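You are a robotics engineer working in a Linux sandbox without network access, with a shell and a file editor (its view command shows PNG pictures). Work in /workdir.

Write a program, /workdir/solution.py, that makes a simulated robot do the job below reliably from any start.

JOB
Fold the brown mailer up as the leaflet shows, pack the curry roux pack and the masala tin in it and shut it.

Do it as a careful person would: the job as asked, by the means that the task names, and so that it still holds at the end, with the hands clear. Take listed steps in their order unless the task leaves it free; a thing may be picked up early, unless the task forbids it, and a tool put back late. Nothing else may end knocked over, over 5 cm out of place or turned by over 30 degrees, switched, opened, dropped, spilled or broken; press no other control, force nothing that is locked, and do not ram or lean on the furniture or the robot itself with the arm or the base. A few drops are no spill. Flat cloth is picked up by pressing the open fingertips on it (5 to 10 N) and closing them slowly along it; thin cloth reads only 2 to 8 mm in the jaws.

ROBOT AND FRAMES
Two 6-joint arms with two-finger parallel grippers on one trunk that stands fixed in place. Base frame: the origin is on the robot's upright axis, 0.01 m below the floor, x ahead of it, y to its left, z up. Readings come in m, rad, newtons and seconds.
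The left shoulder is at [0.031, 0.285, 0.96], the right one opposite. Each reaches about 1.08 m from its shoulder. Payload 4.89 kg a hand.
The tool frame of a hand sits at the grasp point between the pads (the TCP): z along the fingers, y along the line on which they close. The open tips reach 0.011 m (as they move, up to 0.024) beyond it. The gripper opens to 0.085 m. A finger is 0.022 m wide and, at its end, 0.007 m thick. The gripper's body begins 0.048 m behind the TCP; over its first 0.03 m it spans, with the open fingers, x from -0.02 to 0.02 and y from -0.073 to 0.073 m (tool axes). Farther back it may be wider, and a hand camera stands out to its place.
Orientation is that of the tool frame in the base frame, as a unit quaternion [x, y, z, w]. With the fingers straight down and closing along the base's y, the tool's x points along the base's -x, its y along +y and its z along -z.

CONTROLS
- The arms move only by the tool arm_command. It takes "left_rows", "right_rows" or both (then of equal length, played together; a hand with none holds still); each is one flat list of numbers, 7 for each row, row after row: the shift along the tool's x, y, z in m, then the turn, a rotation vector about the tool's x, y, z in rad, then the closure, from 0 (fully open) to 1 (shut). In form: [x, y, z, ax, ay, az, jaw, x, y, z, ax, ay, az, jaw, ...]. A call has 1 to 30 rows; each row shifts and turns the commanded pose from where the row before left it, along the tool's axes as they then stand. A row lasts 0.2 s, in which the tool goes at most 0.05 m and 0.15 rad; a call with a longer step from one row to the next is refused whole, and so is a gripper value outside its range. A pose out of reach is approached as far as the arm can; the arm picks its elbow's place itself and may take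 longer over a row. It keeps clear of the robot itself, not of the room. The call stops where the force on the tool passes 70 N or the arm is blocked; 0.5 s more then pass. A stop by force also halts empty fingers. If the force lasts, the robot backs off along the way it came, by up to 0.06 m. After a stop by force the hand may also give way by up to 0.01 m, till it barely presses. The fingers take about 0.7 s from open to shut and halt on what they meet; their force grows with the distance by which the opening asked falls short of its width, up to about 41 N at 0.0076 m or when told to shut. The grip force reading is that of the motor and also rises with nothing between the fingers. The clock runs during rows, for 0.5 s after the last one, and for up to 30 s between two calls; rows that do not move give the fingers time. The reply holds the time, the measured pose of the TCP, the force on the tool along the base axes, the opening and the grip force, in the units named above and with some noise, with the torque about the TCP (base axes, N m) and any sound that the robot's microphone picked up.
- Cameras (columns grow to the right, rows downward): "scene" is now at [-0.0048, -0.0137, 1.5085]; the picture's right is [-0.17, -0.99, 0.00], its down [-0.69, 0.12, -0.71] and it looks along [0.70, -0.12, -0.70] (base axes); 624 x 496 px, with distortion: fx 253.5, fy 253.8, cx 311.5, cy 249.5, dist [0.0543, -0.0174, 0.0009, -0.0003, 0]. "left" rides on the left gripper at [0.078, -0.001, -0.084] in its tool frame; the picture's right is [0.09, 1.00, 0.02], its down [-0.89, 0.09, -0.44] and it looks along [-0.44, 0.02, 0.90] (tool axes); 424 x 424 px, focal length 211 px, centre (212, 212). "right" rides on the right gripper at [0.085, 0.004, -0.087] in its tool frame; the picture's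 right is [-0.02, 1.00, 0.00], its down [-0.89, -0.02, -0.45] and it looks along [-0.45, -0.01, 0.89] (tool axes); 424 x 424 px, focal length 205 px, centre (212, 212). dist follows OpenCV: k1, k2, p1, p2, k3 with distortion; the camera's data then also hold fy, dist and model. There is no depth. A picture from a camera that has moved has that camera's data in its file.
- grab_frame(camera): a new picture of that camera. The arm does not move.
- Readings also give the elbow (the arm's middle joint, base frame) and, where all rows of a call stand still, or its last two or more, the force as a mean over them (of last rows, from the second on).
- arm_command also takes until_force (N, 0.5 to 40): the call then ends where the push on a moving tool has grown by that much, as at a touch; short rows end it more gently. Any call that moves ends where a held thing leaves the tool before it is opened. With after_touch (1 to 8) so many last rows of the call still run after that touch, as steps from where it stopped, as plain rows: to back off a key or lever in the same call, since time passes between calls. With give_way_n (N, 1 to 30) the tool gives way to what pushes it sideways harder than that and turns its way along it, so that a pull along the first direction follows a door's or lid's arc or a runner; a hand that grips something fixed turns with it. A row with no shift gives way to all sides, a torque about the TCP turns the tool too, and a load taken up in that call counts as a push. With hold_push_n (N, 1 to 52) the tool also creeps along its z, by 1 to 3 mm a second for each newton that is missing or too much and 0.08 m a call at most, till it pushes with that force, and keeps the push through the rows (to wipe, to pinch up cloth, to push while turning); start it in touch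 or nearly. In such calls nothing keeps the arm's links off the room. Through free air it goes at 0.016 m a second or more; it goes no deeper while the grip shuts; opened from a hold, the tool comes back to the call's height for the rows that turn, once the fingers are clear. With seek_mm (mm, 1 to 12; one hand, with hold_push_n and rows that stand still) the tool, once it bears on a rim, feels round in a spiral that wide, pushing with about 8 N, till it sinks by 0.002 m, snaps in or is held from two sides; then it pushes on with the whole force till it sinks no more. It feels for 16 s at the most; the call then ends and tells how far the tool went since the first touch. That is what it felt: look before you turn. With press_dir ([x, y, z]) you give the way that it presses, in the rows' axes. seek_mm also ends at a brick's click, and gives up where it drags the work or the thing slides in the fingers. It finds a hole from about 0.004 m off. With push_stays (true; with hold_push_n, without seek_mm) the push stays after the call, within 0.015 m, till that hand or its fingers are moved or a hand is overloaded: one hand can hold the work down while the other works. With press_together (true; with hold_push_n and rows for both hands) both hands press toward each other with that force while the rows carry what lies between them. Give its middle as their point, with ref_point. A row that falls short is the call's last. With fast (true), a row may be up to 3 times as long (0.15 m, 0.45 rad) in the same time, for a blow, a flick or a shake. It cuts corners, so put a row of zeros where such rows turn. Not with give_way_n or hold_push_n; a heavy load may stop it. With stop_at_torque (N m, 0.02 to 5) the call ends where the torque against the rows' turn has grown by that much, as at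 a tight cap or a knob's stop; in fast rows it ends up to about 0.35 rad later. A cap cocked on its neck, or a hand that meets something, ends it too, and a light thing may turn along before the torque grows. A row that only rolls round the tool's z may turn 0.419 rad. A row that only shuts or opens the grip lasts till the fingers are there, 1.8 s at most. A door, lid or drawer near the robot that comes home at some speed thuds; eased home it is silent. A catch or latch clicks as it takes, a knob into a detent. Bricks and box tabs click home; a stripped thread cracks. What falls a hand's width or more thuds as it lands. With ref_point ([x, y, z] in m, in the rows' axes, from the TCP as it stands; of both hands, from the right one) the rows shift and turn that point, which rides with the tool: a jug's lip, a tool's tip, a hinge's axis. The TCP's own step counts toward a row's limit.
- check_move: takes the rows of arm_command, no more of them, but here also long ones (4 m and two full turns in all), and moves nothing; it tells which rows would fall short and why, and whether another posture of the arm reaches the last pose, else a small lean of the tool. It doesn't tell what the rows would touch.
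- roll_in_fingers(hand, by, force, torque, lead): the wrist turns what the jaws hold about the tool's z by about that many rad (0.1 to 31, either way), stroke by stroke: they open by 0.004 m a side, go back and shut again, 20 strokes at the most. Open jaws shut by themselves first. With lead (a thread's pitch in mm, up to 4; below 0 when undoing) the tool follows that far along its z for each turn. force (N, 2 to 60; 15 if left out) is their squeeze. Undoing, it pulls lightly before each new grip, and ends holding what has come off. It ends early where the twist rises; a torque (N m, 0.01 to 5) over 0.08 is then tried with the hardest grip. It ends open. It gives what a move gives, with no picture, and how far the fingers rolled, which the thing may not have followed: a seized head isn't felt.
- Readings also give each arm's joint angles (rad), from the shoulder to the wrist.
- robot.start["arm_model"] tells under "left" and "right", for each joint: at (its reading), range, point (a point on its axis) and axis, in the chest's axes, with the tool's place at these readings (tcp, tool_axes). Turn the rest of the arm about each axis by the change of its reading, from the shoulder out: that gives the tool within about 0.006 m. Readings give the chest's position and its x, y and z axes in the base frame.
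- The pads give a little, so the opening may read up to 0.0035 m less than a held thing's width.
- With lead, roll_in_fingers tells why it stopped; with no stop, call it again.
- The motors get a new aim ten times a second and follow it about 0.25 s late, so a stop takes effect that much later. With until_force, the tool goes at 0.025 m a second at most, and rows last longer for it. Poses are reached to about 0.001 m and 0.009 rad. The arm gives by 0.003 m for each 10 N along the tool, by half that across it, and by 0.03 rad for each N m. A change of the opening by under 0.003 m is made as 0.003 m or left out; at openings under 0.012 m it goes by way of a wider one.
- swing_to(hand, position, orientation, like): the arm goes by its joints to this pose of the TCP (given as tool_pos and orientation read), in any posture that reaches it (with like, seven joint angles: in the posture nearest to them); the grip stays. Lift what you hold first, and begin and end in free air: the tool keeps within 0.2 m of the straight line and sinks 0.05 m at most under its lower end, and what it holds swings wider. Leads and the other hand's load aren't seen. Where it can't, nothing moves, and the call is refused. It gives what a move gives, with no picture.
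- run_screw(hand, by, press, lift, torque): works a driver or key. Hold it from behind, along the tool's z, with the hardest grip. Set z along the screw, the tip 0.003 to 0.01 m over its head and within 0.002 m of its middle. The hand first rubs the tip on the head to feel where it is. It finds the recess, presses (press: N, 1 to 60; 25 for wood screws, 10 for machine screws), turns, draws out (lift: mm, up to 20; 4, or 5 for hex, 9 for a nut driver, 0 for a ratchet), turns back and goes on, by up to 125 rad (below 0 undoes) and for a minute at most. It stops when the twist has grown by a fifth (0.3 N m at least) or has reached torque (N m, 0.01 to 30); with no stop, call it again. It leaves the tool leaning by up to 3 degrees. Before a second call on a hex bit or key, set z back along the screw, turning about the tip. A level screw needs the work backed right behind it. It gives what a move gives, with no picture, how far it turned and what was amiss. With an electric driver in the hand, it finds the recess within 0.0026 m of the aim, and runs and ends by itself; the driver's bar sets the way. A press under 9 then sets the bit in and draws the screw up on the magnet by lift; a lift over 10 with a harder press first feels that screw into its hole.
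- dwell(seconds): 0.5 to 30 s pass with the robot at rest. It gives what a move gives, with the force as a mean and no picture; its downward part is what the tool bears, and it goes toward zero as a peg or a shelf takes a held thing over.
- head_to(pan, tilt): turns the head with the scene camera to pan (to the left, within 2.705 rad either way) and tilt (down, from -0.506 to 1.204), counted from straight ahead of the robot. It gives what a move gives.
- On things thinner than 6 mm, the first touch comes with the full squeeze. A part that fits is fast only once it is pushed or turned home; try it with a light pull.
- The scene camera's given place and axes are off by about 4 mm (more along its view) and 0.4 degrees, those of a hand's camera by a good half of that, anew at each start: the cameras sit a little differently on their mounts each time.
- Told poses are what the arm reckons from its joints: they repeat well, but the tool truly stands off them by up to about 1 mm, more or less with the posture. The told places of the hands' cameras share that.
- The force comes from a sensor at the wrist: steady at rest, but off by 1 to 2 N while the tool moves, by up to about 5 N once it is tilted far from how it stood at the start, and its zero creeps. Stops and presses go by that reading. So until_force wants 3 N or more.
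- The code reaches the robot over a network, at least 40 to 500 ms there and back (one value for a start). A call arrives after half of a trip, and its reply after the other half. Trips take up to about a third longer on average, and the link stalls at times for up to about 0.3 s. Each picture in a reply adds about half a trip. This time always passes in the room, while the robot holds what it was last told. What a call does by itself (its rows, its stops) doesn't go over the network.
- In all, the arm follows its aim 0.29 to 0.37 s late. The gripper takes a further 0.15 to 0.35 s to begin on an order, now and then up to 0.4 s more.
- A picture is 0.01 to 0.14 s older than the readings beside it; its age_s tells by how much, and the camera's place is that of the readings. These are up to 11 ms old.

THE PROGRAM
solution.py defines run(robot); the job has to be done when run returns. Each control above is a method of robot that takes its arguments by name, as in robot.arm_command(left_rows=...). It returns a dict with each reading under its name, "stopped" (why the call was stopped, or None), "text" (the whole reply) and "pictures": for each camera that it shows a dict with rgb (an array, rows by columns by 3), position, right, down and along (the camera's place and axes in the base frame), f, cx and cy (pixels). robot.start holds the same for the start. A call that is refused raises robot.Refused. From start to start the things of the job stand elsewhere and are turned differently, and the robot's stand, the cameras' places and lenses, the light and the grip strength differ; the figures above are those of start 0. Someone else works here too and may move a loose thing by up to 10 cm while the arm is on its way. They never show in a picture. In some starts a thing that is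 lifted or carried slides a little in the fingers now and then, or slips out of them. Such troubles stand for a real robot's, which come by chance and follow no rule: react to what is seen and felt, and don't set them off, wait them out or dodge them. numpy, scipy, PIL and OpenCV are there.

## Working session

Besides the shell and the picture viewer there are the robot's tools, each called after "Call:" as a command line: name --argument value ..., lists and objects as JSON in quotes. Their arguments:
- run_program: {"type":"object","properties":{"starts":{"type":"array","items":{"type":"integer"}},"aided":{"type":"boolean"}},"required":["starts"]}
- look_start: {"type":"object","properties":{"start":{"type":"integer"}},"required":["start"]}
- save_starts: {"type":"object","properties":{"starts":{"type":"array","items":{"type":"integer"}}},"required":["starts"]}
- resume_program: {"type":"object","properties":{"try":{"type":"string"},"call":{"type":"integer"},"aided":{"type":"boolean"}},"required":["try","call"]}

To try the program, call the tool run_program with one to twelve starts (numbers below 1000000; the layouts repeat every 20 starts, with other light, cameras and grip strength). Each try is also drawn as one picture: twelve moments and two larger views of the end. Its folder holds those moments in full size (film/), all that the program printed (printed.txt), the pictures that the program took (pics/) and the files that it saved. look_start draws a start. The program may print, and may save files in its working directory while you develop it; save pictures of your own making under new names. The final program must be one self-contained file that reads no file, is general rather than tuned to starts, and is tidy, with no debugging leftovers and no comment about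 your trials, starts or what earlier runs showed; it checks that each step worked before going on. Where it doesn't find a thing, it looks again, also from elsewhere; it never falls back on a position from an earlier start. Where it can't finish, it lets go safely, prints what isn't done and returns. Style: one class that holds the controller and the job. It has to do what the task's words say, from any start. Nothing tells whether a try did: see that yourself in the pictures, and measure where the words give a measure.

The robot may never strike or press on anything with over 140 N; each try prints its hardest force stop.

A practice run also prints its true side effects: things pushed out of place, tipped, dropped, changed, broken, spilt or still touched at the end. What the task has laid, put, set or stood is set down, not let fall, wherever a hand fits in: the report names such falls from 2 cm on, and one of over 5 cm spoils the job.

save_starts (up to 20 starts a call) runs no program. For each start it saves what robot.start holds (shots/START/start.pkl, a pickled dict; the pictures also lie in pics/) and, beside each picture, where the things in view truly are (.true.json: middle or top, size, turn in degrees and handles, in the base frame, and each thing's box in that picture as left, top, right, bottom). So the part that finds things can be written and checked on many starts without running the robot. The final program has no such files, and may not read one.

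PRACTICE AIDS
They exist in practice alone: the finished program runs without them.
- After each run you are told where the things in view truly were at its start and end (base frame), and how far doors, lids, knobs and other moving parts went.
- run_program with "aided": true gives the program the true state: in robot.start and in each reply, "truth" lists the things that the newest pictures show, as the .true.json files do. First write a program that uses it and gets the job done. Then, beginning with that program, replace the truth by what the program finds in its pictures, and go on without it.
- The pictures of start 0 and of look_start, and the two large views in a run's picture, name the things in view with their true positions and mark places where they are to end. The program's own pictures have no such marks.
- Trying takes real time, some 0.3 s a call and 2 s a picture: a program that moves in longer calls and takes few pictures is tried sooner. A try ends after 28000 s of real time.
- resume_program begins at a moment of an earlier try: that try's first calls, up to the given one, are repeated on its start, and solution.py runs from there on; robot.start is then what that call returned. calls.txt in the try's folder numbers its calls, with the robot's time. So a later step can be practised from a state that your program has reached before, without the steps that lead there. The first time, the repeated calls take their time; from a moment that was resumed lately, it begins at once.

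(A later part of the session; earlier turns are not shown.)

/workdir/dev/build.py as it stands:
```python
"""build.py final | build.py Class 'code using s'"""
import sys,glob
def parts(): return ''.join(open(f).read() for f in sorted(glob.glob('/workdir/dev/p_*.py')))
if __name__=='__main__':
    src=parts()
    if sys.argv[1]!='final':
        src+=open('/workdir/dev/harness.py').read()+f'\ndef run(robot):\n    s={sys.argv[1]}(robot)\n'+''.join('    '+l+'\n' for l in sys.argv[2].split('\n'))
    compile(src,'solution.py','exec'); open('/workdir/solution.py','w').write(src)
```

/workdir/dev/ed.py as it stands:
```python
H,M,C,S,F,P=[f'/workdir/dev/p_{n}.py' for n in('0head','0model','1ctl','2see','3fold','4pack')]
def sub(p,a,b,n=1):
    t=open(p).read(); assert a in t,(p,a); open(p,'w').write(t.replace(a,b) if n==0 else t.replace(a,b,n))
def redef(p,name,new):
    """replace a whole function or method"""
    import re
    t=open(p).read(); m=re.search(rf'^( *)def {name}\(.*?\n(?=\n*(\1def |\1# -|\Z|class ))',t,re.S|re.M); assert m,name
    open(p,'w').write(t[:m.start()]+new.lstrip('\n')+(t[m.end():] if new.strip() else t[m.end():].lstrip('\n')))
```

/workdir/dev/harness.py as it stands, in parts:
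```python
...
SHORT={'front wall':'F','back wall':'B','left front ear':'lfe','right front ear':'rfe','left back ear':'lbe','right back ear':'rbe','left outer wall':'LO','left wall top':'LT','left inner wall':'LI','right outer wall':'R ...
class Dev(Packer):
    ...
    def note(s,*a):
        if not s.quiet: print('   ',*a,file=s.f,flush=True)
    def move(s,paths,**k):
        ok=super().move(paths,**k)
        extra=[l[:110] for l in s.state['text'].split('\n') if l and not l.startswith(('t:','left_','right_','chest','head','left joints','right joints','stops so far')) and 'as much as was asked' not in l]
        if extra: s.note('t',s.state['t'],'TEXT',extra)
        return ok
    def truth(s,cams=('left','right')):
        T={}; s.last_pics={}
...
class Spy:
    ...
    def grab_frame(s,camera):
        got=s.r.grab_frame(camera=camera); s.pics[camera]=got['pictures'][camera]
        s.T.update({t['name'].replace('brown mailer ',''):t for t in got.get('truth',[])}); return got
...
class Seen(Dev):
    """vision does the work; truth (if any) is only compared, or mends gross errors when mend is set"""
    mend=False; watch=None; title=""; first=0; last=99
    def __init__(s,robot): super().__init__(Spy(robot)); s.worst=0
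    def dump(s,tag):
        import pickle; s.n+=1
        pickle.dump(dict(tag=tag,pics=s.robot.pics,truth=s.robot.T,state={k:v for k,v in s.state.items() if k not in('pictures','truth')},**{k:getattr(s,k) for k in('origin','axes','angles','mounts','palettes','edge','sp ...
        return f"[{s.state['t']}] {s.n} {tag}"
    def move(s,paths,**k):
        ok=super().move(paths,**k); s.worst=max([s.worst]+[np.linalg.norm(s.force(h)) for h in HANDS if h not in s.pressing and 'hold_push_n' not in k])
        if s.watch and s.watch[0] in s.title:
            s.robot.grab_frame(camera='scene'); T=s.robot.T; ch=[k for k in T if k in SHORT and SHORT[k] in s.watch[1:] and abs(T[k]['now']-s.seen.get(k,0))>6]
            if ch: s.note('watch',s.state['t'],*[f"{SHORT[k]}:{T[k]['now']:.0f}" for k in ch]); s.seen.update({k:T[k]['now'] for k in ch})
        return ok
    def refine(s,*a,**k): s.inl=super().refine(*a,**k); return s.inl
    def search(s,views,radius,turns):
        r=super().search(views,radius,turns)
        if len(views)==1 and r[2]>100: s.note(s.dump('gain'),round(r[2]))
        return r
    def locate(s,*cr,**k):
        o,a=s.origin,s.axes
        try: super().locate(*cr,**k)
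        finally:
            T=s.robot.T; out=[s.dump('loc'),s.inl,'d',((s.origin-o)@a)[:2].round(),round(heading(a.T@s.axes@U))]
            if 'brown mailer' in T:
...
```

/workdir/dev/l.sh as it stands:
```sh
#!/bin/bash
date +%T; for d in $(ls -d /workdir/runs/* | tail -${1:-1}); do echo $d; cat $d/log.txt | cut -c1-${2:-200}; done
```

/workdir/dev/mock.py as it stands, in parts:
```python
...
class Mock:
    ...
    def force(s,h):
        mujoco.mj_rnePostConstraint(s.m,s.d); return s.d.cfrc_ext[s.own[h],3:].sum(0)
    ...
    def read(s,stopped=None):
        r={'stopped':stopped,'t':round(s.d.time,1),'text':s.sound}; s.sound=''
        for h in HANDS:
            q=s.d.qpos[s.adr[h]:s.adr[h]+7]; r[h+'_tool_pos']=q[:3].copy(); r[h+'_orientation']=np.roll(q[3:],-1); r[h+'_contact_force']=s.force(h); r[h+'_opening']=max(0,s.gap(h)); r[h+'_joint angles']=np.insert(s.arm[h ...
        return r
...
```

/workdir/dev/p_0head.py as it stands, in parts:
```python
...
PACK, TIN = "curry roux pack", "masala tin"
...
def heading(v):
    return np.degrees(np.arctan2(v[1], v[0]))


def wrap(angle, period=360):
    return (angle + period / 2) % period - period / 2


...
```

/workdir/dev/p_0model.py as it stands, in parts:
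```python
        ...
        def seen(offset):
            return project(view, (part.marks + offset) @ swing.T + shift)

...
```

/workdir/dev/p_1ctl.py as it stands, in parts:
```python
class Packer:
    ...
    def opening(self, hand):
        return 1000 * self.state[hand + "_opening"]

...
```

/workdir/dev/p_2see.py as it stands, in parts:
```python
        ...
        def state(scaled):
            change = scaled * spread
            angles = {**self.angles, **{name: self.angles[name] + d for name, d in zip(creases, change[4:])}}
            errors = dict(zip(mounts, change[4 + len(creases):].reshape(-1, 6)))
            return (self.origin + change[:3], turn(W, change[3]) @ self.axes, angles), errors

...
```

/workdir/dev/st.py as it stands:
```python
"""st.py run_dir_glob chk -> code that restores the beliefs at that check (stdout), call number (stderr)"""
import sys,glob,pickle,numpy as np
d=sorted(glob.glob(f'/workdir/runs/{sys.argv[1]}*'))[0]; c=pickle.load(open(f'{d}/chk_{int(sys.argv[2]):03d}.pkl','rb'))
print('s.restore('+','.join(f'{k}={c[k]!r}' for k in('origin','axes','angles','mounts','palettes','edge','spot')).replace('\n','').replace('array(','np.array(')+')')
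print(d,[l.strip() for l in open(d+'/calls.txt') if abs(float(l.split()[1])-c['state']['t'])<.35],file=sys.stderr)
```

```bash
cd /workdir && python3 - <<'EOF'
exec(open('dev/ed.py').read())
D='dev/harness.py'
t=open(D).read(); a=t.index('        if s.watch and'); b=t.index('        return ok\n',a)
t=t[:a]+'''        if s.watch and s.watch[0] in s.title:
            import sys; fr=sys._getframe(1)
            while fr.f_code.co_name in('go','move','travel','press','approach'): fr=fr.f_back
            for c in s.cams: s.robot.grab_frame(camera=c)
            T=s.robot.T; ch=[k for k in T if k in SHORT and (SHORT[k] in s.watch[1:] or len(s.watch)==1) and abs(T[k]['now']-s.seen.get(k,0))>(6 if len(s.watch)>1 else 2.5)]
            more=[]
            if len(s.watch)==1:
                s.dump('w'); more=[f'#{s.n}']+[f'{h[0]}{s.force(h).round()}g{s.opening(h):.0f}' for h in paths]
                for n in('brown mailer',)+(PACK,TIN)*('pack' in s.title):
                    if n in T:
                        now=np.r_[(1000*np.array(T[n]['centre'])-s.origin)@s.axes,wrap(T[n]['yaw']-heading(s.axes[:,0]),180),T[n].get('tilt',0)].round()
                        if abs(now-s.seen.get(n,0)).max()>1: more.append(f'{n[:3]}{now}'); s.seen[n]=now
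            if ch or more: s.note('watch',s.state['t'],fr.f_code.co_name,fr.f_lineno-fr.f_code.co_firstlineno,*[f"{SHORT[k]}:{T[k]['now']:.0f}" for k in ch],*more); s.seen.update({k:T[k]['now'] for k in ch})
'''+t[b:]
open(D,'w').write(t.replace('watch=None;','watch=None; cams=("scene",);'))
open('dev/res.sh','w').write('''#!/bin/bash
# res.sh run chk 'code' : build a resume program with the beliefs of that check
python3 /workdir/dev/build.py Seen "$(python3 /workdir/dev/st.py $1 $2)
$3"
''')
open('dev/w.sh','w').write('''cat $(ls -d /workdir/runs/${1:-}* | tail -1)/log.txt | sed -E 's/^ *(watch )?//; s/ +/ /g; s/\\[ /[/g; s/\\.([] ])/\\1/g; s/-0([] ])/0\\1/g' | cut -c1-170''')
EOF
sh dev/w.sh 033_start37 | awk '/packing the curry/,/packing the masala/'; sh dev/w.sh 033_start38 | grep -B1 -m1 "first side"
```

```text
== packing the curry roux pack 789.7 maxF 19
[817.5] 22 loc 585 d [2 0] 0 err [1 0.8 1.1] -0.3
[817.5] 23 curry sl 1 [0 -3] 126 62 at [1030 409 756] 0
[826.7] 24 curry l 1 [0 -2] 123 60 at [1030 409 756] 0
[840.9] 25 curry sl 2 [-1 -1] 120 58 at [912 410 756] 0
[845.4] 26 curry l 1 [0 -2] 122 60 at [912 410 756] 0
[850.9] 27 curry l 1 [-1 -2] 120 57 at [912 410 756] 0
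t 887.8 TEXT ['heard: thud']
[889.0] 28 loc 496 d [-8 -29] 7 err [0.9 0.1 1.1] -0.1
packed curry [0 -1 11] 0
== packing the masala tin 889.0 maxF 2
[394.9] 17 loc 590 d [0 -1] 0 err [0.9 0.3 -0.5] 0.0 lfe=95/99 lbe=84/78 lw=0/8
== the first side 394.9 maxF 8
```

```bash
cd /workdir && wc -l dev/*.py && ls
```

```text
    25 dev/base0.py
    74 dev/base1.py
     8 dev/build.py
     9 dev/c.py
     8 dev/ed.py
    36 dev/g1.py
    12 dev/g2.py
    22 dev/geo.py
   140 dev/harness.py
    12 dev/k.py
     9 dev/ls.py
   186 dev/mock.py
    13 dev/mont.py
   122 dev/p_0head.py
   193 dev/p_0model.py
   120 dev/p_1ctl.py
   158 dev/p_2see.py
   290 dev/p_3fold.py
   200 dev/p_4pack.py
     3 dev/p_9tail.py
    20 dev/r.py
    12 dev/sim.py
     5 dev/st.py
    14 dev/top.py
    20 dev/tv.py
     6 dev/v1.py
    41 dev/vis.py
  1758 total
bak
dev
pics
runs
shots
solution.py
start0
states
```

```bash
cd /workdir && cat dev/p_0head.py dev/p_0model.py dev/p_1ctl.py
```

```text
"""Fold a roll-end mailer, pack a roux pack and a tin in it, and shut it.

Lengths are in mm and angles in degrees.  Work is planned in the mailer's
frame: U along its length, V toward its lid, W up, origin on the table under the
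middle of its floor.
"""
from collections import namedtuple

import cv2
import numpy as np
from scipy.optimize import least_squares
from scipy.spatial.transform import Rotation

U, V, W = np.eye(3)
HANDS = ("left", "right")
SIDE = {"left": 1, "right": -1}
OTHER = {"left": "right", "right": "left"}
SHOULDER = {hand: 60 * U + 420 * SIDE[hand] * V + 960 * W for hand in HANDS}
WRIST, CAMERA = -242 * W, 82 * U - 86 * W
AHEAD, LEVEL = 800 * U + 740 * W, U + V

CARD = 3.0
WALL_V, EAR_U, SIDE_U, WING_U = 51.6, 89.9, 93.2, 82.0
HEIGHT, RIM, INNER, LID, TUCK = 63.0, 6.8, 61.5, 99.6, 57.0
MIDDLE = 40 * V
LID_HINGE = WALL_V * V + (HEIGHT + CARD / 2) * W
REACH, CLEAR, SWEEP, BITE = 920.0, 270.0, 275.0, 9.0
PACK, TIN = "curry roux pack", "masala tin"

SIZES, THICK = {PACK: (115, 54), TIN: (56, 56)}, 18.0
MOUNT_ERROR = {camera: share * np.array((4, 4, 6, 0.4, 0.4, 0.4))
               for camera, share in (("scene", 1), ("left", 0.55), ("right", 0.55))}

Thing = namedtuple("Thing", "top along length width")
Panel = namedtuple("Panel", "parent pivot axis corners marks outward")
View = namedtuple("View", "camera rgb position axes focal centre dist tints")
Outlook = namedtuple("Outlook", "place camera lean")

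ABOVE, BESIDE = Outlook((-70, 150, 380), -U, 22), Outlook((-40, 230, 190), V, 48)
ASLANT, REVERSED = Outlook((0, 210, 290), V, 0), Outlook((0, 130, 300), -V, 30)


class Trouble(Exception):
    """A step did not come out as it should."""


def sin(angle):
    return np.sin(np.radians(angle))


def cos(angle):
    return np.cos(np.radians(angle))


def vec(*values):
    return np.array(values, float)


def unit(v):
    return np.asarray(v, float) / np.linalg.norm(v)


def heading(v):
    return np.degrees(np.arctan2(v[1], v[0]))


def wrap(angle, period=360):
    return (angle + period / 2) % period - period / 2


def turn(axis, angle):
    return Rotation.from_rotvec(unit(axis) * np.radians(angle)).as_matrix()


def tool(camera, *leans):
    """Fingers down with the camera toward `camera`, then each (way, angle) leans the wrist that way."""
    x = unit(camera)
    axes = np.c_[x, np.cross(-W, x), -W]
    for way, angle in leans:
        axes = turn(np.cross(W, way), angle) @ axes
    return axes


def stretch(hand, points):
    """How far out, seen from above, points of the base frame are for this arm."""
    return np.linalg.norm((points - SHOULDER[hand])[..., :2], axis=-1)


def within(hand, point, axes):
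    """The nearest point on the same level of the base frame at which this arm can hold its tool so."""
    wrist = point + axes @ WRIST - SHOULDER[hand]
    room = np.sqrt((REACH - 20) ** 2 - wrist[2] ** 2)
    return point - wrist * LEVEL * max(0, 1 - room / np.linalg.norm(wrist * LEVEL))


def reach(gap):
    """How far the fingertips stand beyond the TCP at this opening."""
    return np.sqrt(57.5 ** 2 - (gap / 2 - 5.5) ** 2) - 33.5


def tips(point, axes, gap=0.0, at=(0, 0)):
    """The waypoint that puts the place `at` (tool x, y) of the fingertips' end on `point`."""
    return point - axes @ vec(*at, reach(gap)), axes, gap


def against(point, normal, axes, gap=0.0):
    """The waypoint at which the fingertips just meet the face that has this point and normal."""
    half = np.abs(normal @ axes)[:2] @ (11, gap / 2 + 6)
    return tips(point + half * normal, axes, gap)


def raised(waypoint, level):
    """The waypoint, lifted to this level if it lies lower."""
    return waypoint[0] + max(0, level - waypoint[0][2]) * W, *waypoint[1:]


def swung(hinge, flat, up, angle, radius):
    """Point and normal of a flap's outer face, folded by `angle` from `flat` toward `up`."""
    normal = flat * sin(angle) - up * cos(angle)
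    return hinge + radius * (flat * cos(angle) + up * sin(angle)) + CARD / 2 * normal, normal


def panel(parent, outline):
    """A panel of the flat blank; the first two corners of its outline lie on its crease."""
    corners = np.c_[outline, np.full(len(outline), CARD / 2)]
    marks, outward = [], []
    for a, b in zip(corners, np.roll(corners, -1, 0)):
        count, normal = 1 + int(np.linalg.norm(b - a) / 7), unit(np.cross(b - a, W))
        marks += [a + (b - a) * (k + 0.5) / count for k in range(count)]
        outward += [normal * np.sign(normal @ (a - corners.mean(0)))] * count
    return Panel(parent, corners[0], np.cross(W, outward[0]), corners, np.array(marks), np.array(outward))


def blank():
    """The mailer's panels, parents first; those that come in pairs are named with the sign of their U."""
    def mirrored(*half):
        return [(-half[0][0], half[0][1]), *half, *[(-u, v) for u, v in half[:0:-1]]]

    def strip(side, start, width, wide, narrow):
        return vec((start, -wide), (start, wide), (start + width, narrow), (start + width, -narrow)) * (side, 1)

    lid = WALL_V + HEIGHT
    tuck = lid + LID
    panels = {"floor": panel(None, mirrored((SIDE_U, -WALL_V), (SIDE_U, WALL_V))),
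              "front": panel("floor", mirrored((EAR_U, -WALL_V), (EAR_U, -lid))),
              "back": panel("floor", mirrored((EAR_U, WALL_V), (EAR_U, lid))),
              "lid": panel("back", mirrored((WING_U, lid), (WING_U, tuck))),
              "tuck": panel("lid", mirrored((79, tuck), (79, 252), (73, 265), (60, tuck + TUCK)))}
    ear = vec((EAR_U, 112.6), (EAR_U, 55), (133, 55), (137, 59), (137, 97), (112, 111))
    wing = vec((WING_U, 208), (WING_U, 117), (92, 118), (105, 124), (120, 138), (137, 160), (137, 189))
    for side in (1, -1):
        panels["front ear", side] = panel("front", ear * (side, -1))
        panels["back ear", side] = panel("back", ear * (side, 1))
        panels["outer", side] = panel("floor", strip(side, SIDE_U, HEIGHT, 53, 53))
        panels["rim", side] = panel(("outer", side), strip(side, SIDE_U + HEIGHT, RIM, 49, 49))
        panels["inner", side] = panel(("rim", side), strip(side, SIDE_U + HEIGHT + RIM, INNER, 49, 46))
        panels["wing", side] = panel("lid", wing * (side, 1))
    return panels


PANELS = blank()


def posed(origin, axes, angles):
    """Each panel's turn and shift from the flat blank into the base frame."""
    poses = {None: (axes, origin)}
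    for name, part in PANELS.items():
        swing, shift = poses[part.parent]
        folded = swing @ turn(part.axis, angles[name]) if angles[name] else swing
        poses[name] = folded, shift + (swing - folded) @ part.pivot
    return poses


def project(view, points):
    """The pixels at which a camera sees points of the base frame."""
    local = (points - view.position) @ view.axes
    depth = np.maximum(local[..., 2], 0.3 * np.linalg.norm(local, axis=-1))
    x, y = local[..., 0] / depth, local[..., 1] / depth
    k1, k2, p1, p2, k3 = view.dist
    r = np.minimum(x * x + y * y, 3)
    gain = 1 + r * (k1 + r * (k2 + r * k3)) + 2 * (p1 * y + p2 * x)
    return np.stack([x * gain + p2 * r, y * gain + p1 * r], -1) * view.focal + view.centre


def sample(image, pixels):
    """The image's values at a grid of pixels, and 0 outside it."""
    return cv2.remap(image, pixels.astype(np.float32), None, cv2.INTER_LINEAR)


def grid(centre, half, cell):
    """A level square of points round a centre."""
    steps = cell * np.arange(-(half // cell), half // cell + 1)
    return centre + steps[:, None, None] * U + steps[None, :, None] * V


def remounted(view, error):
    """The view with its camera shifted and turned along its own axes."""
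    return view._replace(position=view.position + view.axes @ error[:3],
                         axes=view.axes @ Rotation.from_rotvec(error[3:], degrees=True).as_matrix())


def table_colours(view, centre):
    """The colours that a view shows on a strip of the table, without the shadows and the dark grippers."""
    colours = sample(view.rgb, project(view, grid(centre, 400, 10)[35:60])).reshape(-1, 3)
    return colours[colours.min(1) > 0.35 * np.percentile(colours[colours.min(1) > 0], 75)]


def palette(view, centre):
    """How a camera renders the bare table's grey, and how much yellower it renders the card."""
    colours = table_colours(view, centre)
    cast = np.ptp(np.log(colours), axis=1)
    grey = np.median(colours[cast <= np.percentile(cast, 10) + 0.12], axis=0)
    yellow = np.log(colours / grey) @ (0, 1, -1)
    return grey / grey.mean(), float(np.median([*yellow[yellow > 0.18], 0.35]))


def tinted(view, grey, card):
    """The view in balanced colours, with a map from -1 to 1 for the card and each thing; 0 behind the fingers."""
    rgb = view.rgb / grey
    red, yellow = np.log(rgb) @ np.float32((1, -1, 0)), np.log(rgb) @ np.float32((0, 1, -1))
    x, y = np.moveaxis((np.indices(red.shape[::-1]).T - view.centre) / view.focal, -1, 0)
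    clear = (view.camera == "scene") | (y < 0.07 + 0.5 * np.maximum(0, abs(x) - 0.15))
    light = np.sqrt(rgb[..., 0] / np.percentile(rgb[..., 0][clear], 80))
    tests = {"card": [(light * yellow / card - 0.6) / 0.15, (red - 0.02) / 0.04],
             PACK: [(red - 0.5 * abs(yellow) - 0.5) / 0.1],
             TIN: [(-red - 0.14) / 0.1, (yellow - 0.14) / 0.1]}
    tints = {name: np.clip(np.min(test, axis=0), -1, 1) * (clear | (name != "card")) for name, test in tests.items()}
    return view._replace(rgb=rgb, tints=tints)


def silhouette(poses, shape, to_pixels):
    """The mask that the mailer covers in an image."""
    mask = np.zeros(shape, np.uint8)
    for name, part in PANELS.items():
        swing, shift = poses[name]
        slab = np.r_[part.corners - CARD / 2 * W, part.corners + CARD / 2 * W]
        hull = cv2.convexHull(np.int32(16 * to_pixels(slab @ swing.T + shift)))
        cv2.fillConvexPoly(mask, hull, 1, shift=4)
    return mask


def cover(views, poses):
    """How well the mailer in these poses covers the card, and only the card, in the views."""
    return sum(view.tints["card"][silhouette(poses, view.rgb.shape[:2], lambda p: project(view, p)) > 0].sum()
               for view in views)


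def outline(view, poses, radius):
    """Pair points of the mailer's silhouette with the card's edges found within `radius` pixels of them.

    Returns the points on the blank by panel, and each one's outward direction and found place in the picture.
    """
    mask = silhouette(poses, view.rgb.shape[:2], lambda p: project(view, p)).astype(np.float32)
    warmth = view.rgb @ np.float32((0.5, 0.5, -1))
    steps = np.arange(-radius - 2.5, radius + 2.6, 0.5)
    marks, normals, found = {}, [], []
    for name, part in PANELS.items():
        swing, shift = poses[name]

        def seen(offset):
            return project(view, (part.marks + offset) @ swing.T + shift)

        normal = (seen(np.cross(part.outward, W)) - seen(0))[:, ::-1] * (1, -1)
        normal /= np.linalg.norm(normal, axis=1, keepdims=True) + 1e-9
        normal *= np.sign(((seen(part.outward) - seen(0)) * normal).sum(1, keepdims=True))
        face = CARD / 2 * W * np.sign(((seen(W) - seen(0)) * normal).sum(1, keepdims=True))
        across = seen(face)[:, None] + steps[:, None] * normal[:, None]
        covered, card, warm = (sample(image, across) for image in (mask, view.tints["card"], warmth))
        drop = warm[:, 3:-5] - warm[:, 5:-3]
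        likely = (card[:, :-10] > 0) & (card[:, 10:] != 0) & (warm[:, 10:] < 0.7 * warm[:, :-10])
        peaks = likely * (drop[:, 1:-1] > drop[:, :-2]) * (drop[:, 1:-1] >= drop[:, 2:]) * drop[:, 1:-1]
        rows = np.flatnonzero((peaks.max(1) > 1) & (covered[:, len(steps) // 2 + 4] < 0.1))
        best = (peaks[rows] / (1 + (steps[5:-5] / radius) ** 2)).argmax(1)
        before, peak, after = (drop[rows, best + k] for k in range(3))
        fine = 0.25 * (before - after) / (before - 2 * peak + after)
        marks[name] = (part.marks + face)[rows]
        normals.append(normal[rows])
        found.append(across[rows, best + 5] + fine[:, None] * normal[rows])
    return marks, np.vstack(normals), np.vstack(found)


def misses(view, poses, marks, normals, found):
    """By how many pixels the silhouette's points lie outside the edges found for them."""
    points = np.vstack([part @ poses[name][0].T + poses[name][1] for name, part in marks.items()])
    return ((project(view, points) - found) * normals).sum(1)


def spotted(view, name, centre, half):
    """The things of about the right colour and size that lie on the level of `centre`, each with its misfit."""
    points = grid(centre, half, 1.5)
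    masks = [np.uint8(sample(view.tints[name], project(view, points + height * W)) > 0) for height in (3, THICK)]
    for mask in masks:
        joined = cv2.morphologyEx(mask, cv2.MORPH_CLOSE, np.ones((5, 5), np.uint8))
        for contour in cv2.findContours(joined, cv2.RETR_EXTERNAL, cv2.CHAIN_APPROX_SIMPLE)[0]:
            cv2.fillConvexPoly(mask, cv2.convexHull(contour), 1)
    for contour in cv2.findContours(masks[0] & masks[1], cv2.RETR_EXTERNAL, cv2.CHAIN_APPROX_SIMPLE)[0]:
        middle, sides, angle = cv2.minAreaRect(np.float32(points[contour[:, 0, 1], contour[:, 0, 0], :2]))
        along = turn(W, angle + 90 * (sides[1] > sides[0])) @ U
        thing = Thing(vec(*middle, centre[2] + THICK), along, max(sides), min(sides))
        misfit = np.abs(vec(thing.length, thing.width) / SIZES[name] - 1).max()
        if misfit < (0.6 if view.camera == "scene" else 0.3):
            yield misfit, thing


def table_edge(view, centre):
    """A point of the table's near edge, where its grey top ends, and the way from there onto the table."""
    cast, fits = np.abs(np.log(view.rgb[..., 0] / view.rgb[..., 2])), []
    for angle in np.arange(-30, 30, 0.5):
        points = centre + grid(0, 400, 4)[:110] @ turn(W, -angle)
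        casts = sample(cast, project(view, points))
        steps = np.clip(casts[:-2] - casts[2:], 0, 0.3).mean(1)
        fits.append((steps.max(), angle, points[steps.argmax() + 1, 100], turn(W, angle) @ U))
    return max(fits)[2:]


class Packer:
    """The controller of both arms and the job."""

    def __init__(self, robot):
        self.robot = robot
        self.state = robot.start
        self.origin, self.axes = AHEAD, np.eye(3)
        self.gap = {hand: min(85.0, self.opening(hand)) for hand in HANDS}
        self.aim = {hand: self.measured(hand) for hand in HANDS}
        self.heard = ""
        self.pressing = set()
        self.angles = dict.fromkeys(PANELS, 0.0)
        self.mounts, self.palettes = dict.fromkeys(MOUNT_ERROR, np.zeros(6)), {}
        self.views, self.edge, self.spot = [], None, AHEAD
        self.holder, self.last_seen = None, {PACK: [], TIN: []}

    # ------------------------------------------------------------------ arms

    def measured(self, hand):
        """The TCP's position and axes in the base frame."""
        return (1000 * np.array(self.state[hand + "_tool_pos"]),
                Rotation.from_quat(self.state[hand + "_orientation"]).as_matrix())

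    def local(self, point, axes):
        return (point - self.origin) @ self.axes, self.axes.T @ axes

    def eased(self, hand, point, axes, gap):
        """A waypoint in free air, drawn in as far as the arm's reach asks."""
        return self.local(within(hand, self.origin + self.axes @ point, self.axes @ axes), axes)[0], axes, gap

    def place(self, hand):
        return self.local(*self.measured(hand))[0]

    def aimed(self, hand):
        """The hand's last waypoint: position, axes and opening."""
        return (*self.local(*self.aim[hand]), self.gap[hand])

    def force(self, hand):
        return np.array(self.state[hand + "_contact_force"]) @ self.axes

    def opening(self, hand):
        return 1000 * self.state[hand + "_opening"]

    def move(self, paths, step=40.0, **options):
        """Take hands through waypoints (position, axes, opening); False if the robot stopped early."""
        tracks = {hand: [self.aimed(hand)] for hand in paths}
        for k in range(max(map(len, paths.values()))):
            legs = {}
            for hand, path in paths.items():
                (p0, r0, g0), (p1, r1, g1) = tracks[hand][-1], path[min(k, len(path) - 1)]
                legs[hand] = p0, r0, g0, p1 - p0, Rotation.from_matrix(r0.T @ r1).as_rotvec(), g1 - g0
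            count = 1 + int(max(max(np.linalg.norm(leg[3]) / step, np.linalg.norm(leg[4]) / 0.145)
                                for leg in legs.values()))
            for hand, (p0, r0, g0, shift, swing, widen) in legs.items():
                tracks[hand] += [(p0 + t * shift, r0 @ Rotation.from_rotvec(t * swing).as_matrix(), g0 + t * widen)
                                 for t in np.arange(1, count + 1) / count]
        for first in range(0, len(tracks[hand]) - 1, 30):
            parts = {hand: track[first:first + 31] for hand, track in tracks.items()}
            rows = {hand + "_rows": [float(x) for (p0, r0, _), (p1, r1, gap) in zip(part, part[1:])
                                     for x in (*(p1 - p0) @ r0 / 1000, *Rotation.from_matrix(r0.T @ r1).as_rotvec(),
                                               np.clip(1 - gap / 85, 0, 1))]
                    for hand, part in parts.items()}
            self.state = self.robot.arm_command(**rows, **options)
            self.heard += self.state["text"]
            short = self.state["stopped"] or "out of reach" in self.state["text"]
            for hand, part in parts.items():
                point, axes, self.gap[hand] = part[-1]
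                self.aim[hand] = self.origin + self.axes @ point, self.axes @ axes
                if short or "hold_push_n" in options:
                    self.aim[hand] = self.measured(hand)
            if self.state["stopped"] and "until_force" not in options:
                raise Trouble(f"a move was stopped: {self.state['stopped']}")
            if short:
                return False
        return True

    def go(self, hand, *path, **options):
        return self.move({hand: path}, **options)

    def shifted(self, hand, shift, gap=None):
        point, axes, now = self.aimed(hand)
        return point + shift, axes, now if gap is None else gap

    def feel(self, hand):
        """The force on a hand at rest."""
        self.go(hand, *[self.aimed(hand)] * 3)
        return self.force(hand)

    def press(self, hand, newtons):
        """Bear down on what lies just under the fingertips, and keep that up."""
        down = (-self.aim[hand][1][2]).tolist()
        self.go(hand, *[self.aimed(hand)] * 9, hold_push_n=newtons, push_stays=True, press_dir=down)
        self.pressing.add(hand)

    def wait(self, seconds):
        self.state = self.robot.dwell(seconds=seconds)
        self.heard += self.state["text"]

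    def travel(self, goals, height=120.0):
        """Take hands through free air to waypoints: up to a clear height, across, and down."""
        bearing = self.pressing & set(goals)
        if bearing:
            self.pressing -= bearing
            self.move({hand: [self.shifted(hand, 30 * W)] * 2 for hand in bearing}, step=12)
            self.aim.update({hand: self.measured(hand) for hand in bearing})
        paths = {}
        for hand, goal in goals.items():
            now = self.aimed(hand)
            level = max(height, min(CLEAR, max(now[0][2], goal[0][2])))
            start, end = raised(now, level), raised(goal, level)
            first, last = (wrap(heading(self.axes @ r[:, 0]) - 180 + 20 * SIDE[hand]) for r in (start[1], end[1]))
            halfway = (start[0] + end[0]) / 2, turn(W, (last - first) / 2) @ start[1], goal[2]
            path = start, halfway, end, raised(goal, min(level, goal[0][2] + 10)), goal, goal
            paths[hand] = [self.eased(hand, *waypoint) if waypoint[0][2] > 200 else waypoint for waypoint in path]
        self.move(paths)
        self.aim.update({hand: self.measured(hand) for hand in goals})
        astray = {hand: path[-1:] for hand, path in paths.items() if np.linalg.norm(self.place(hand) - path[-1][0]) > 1}
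        if astray:
            self.move(astray)
```

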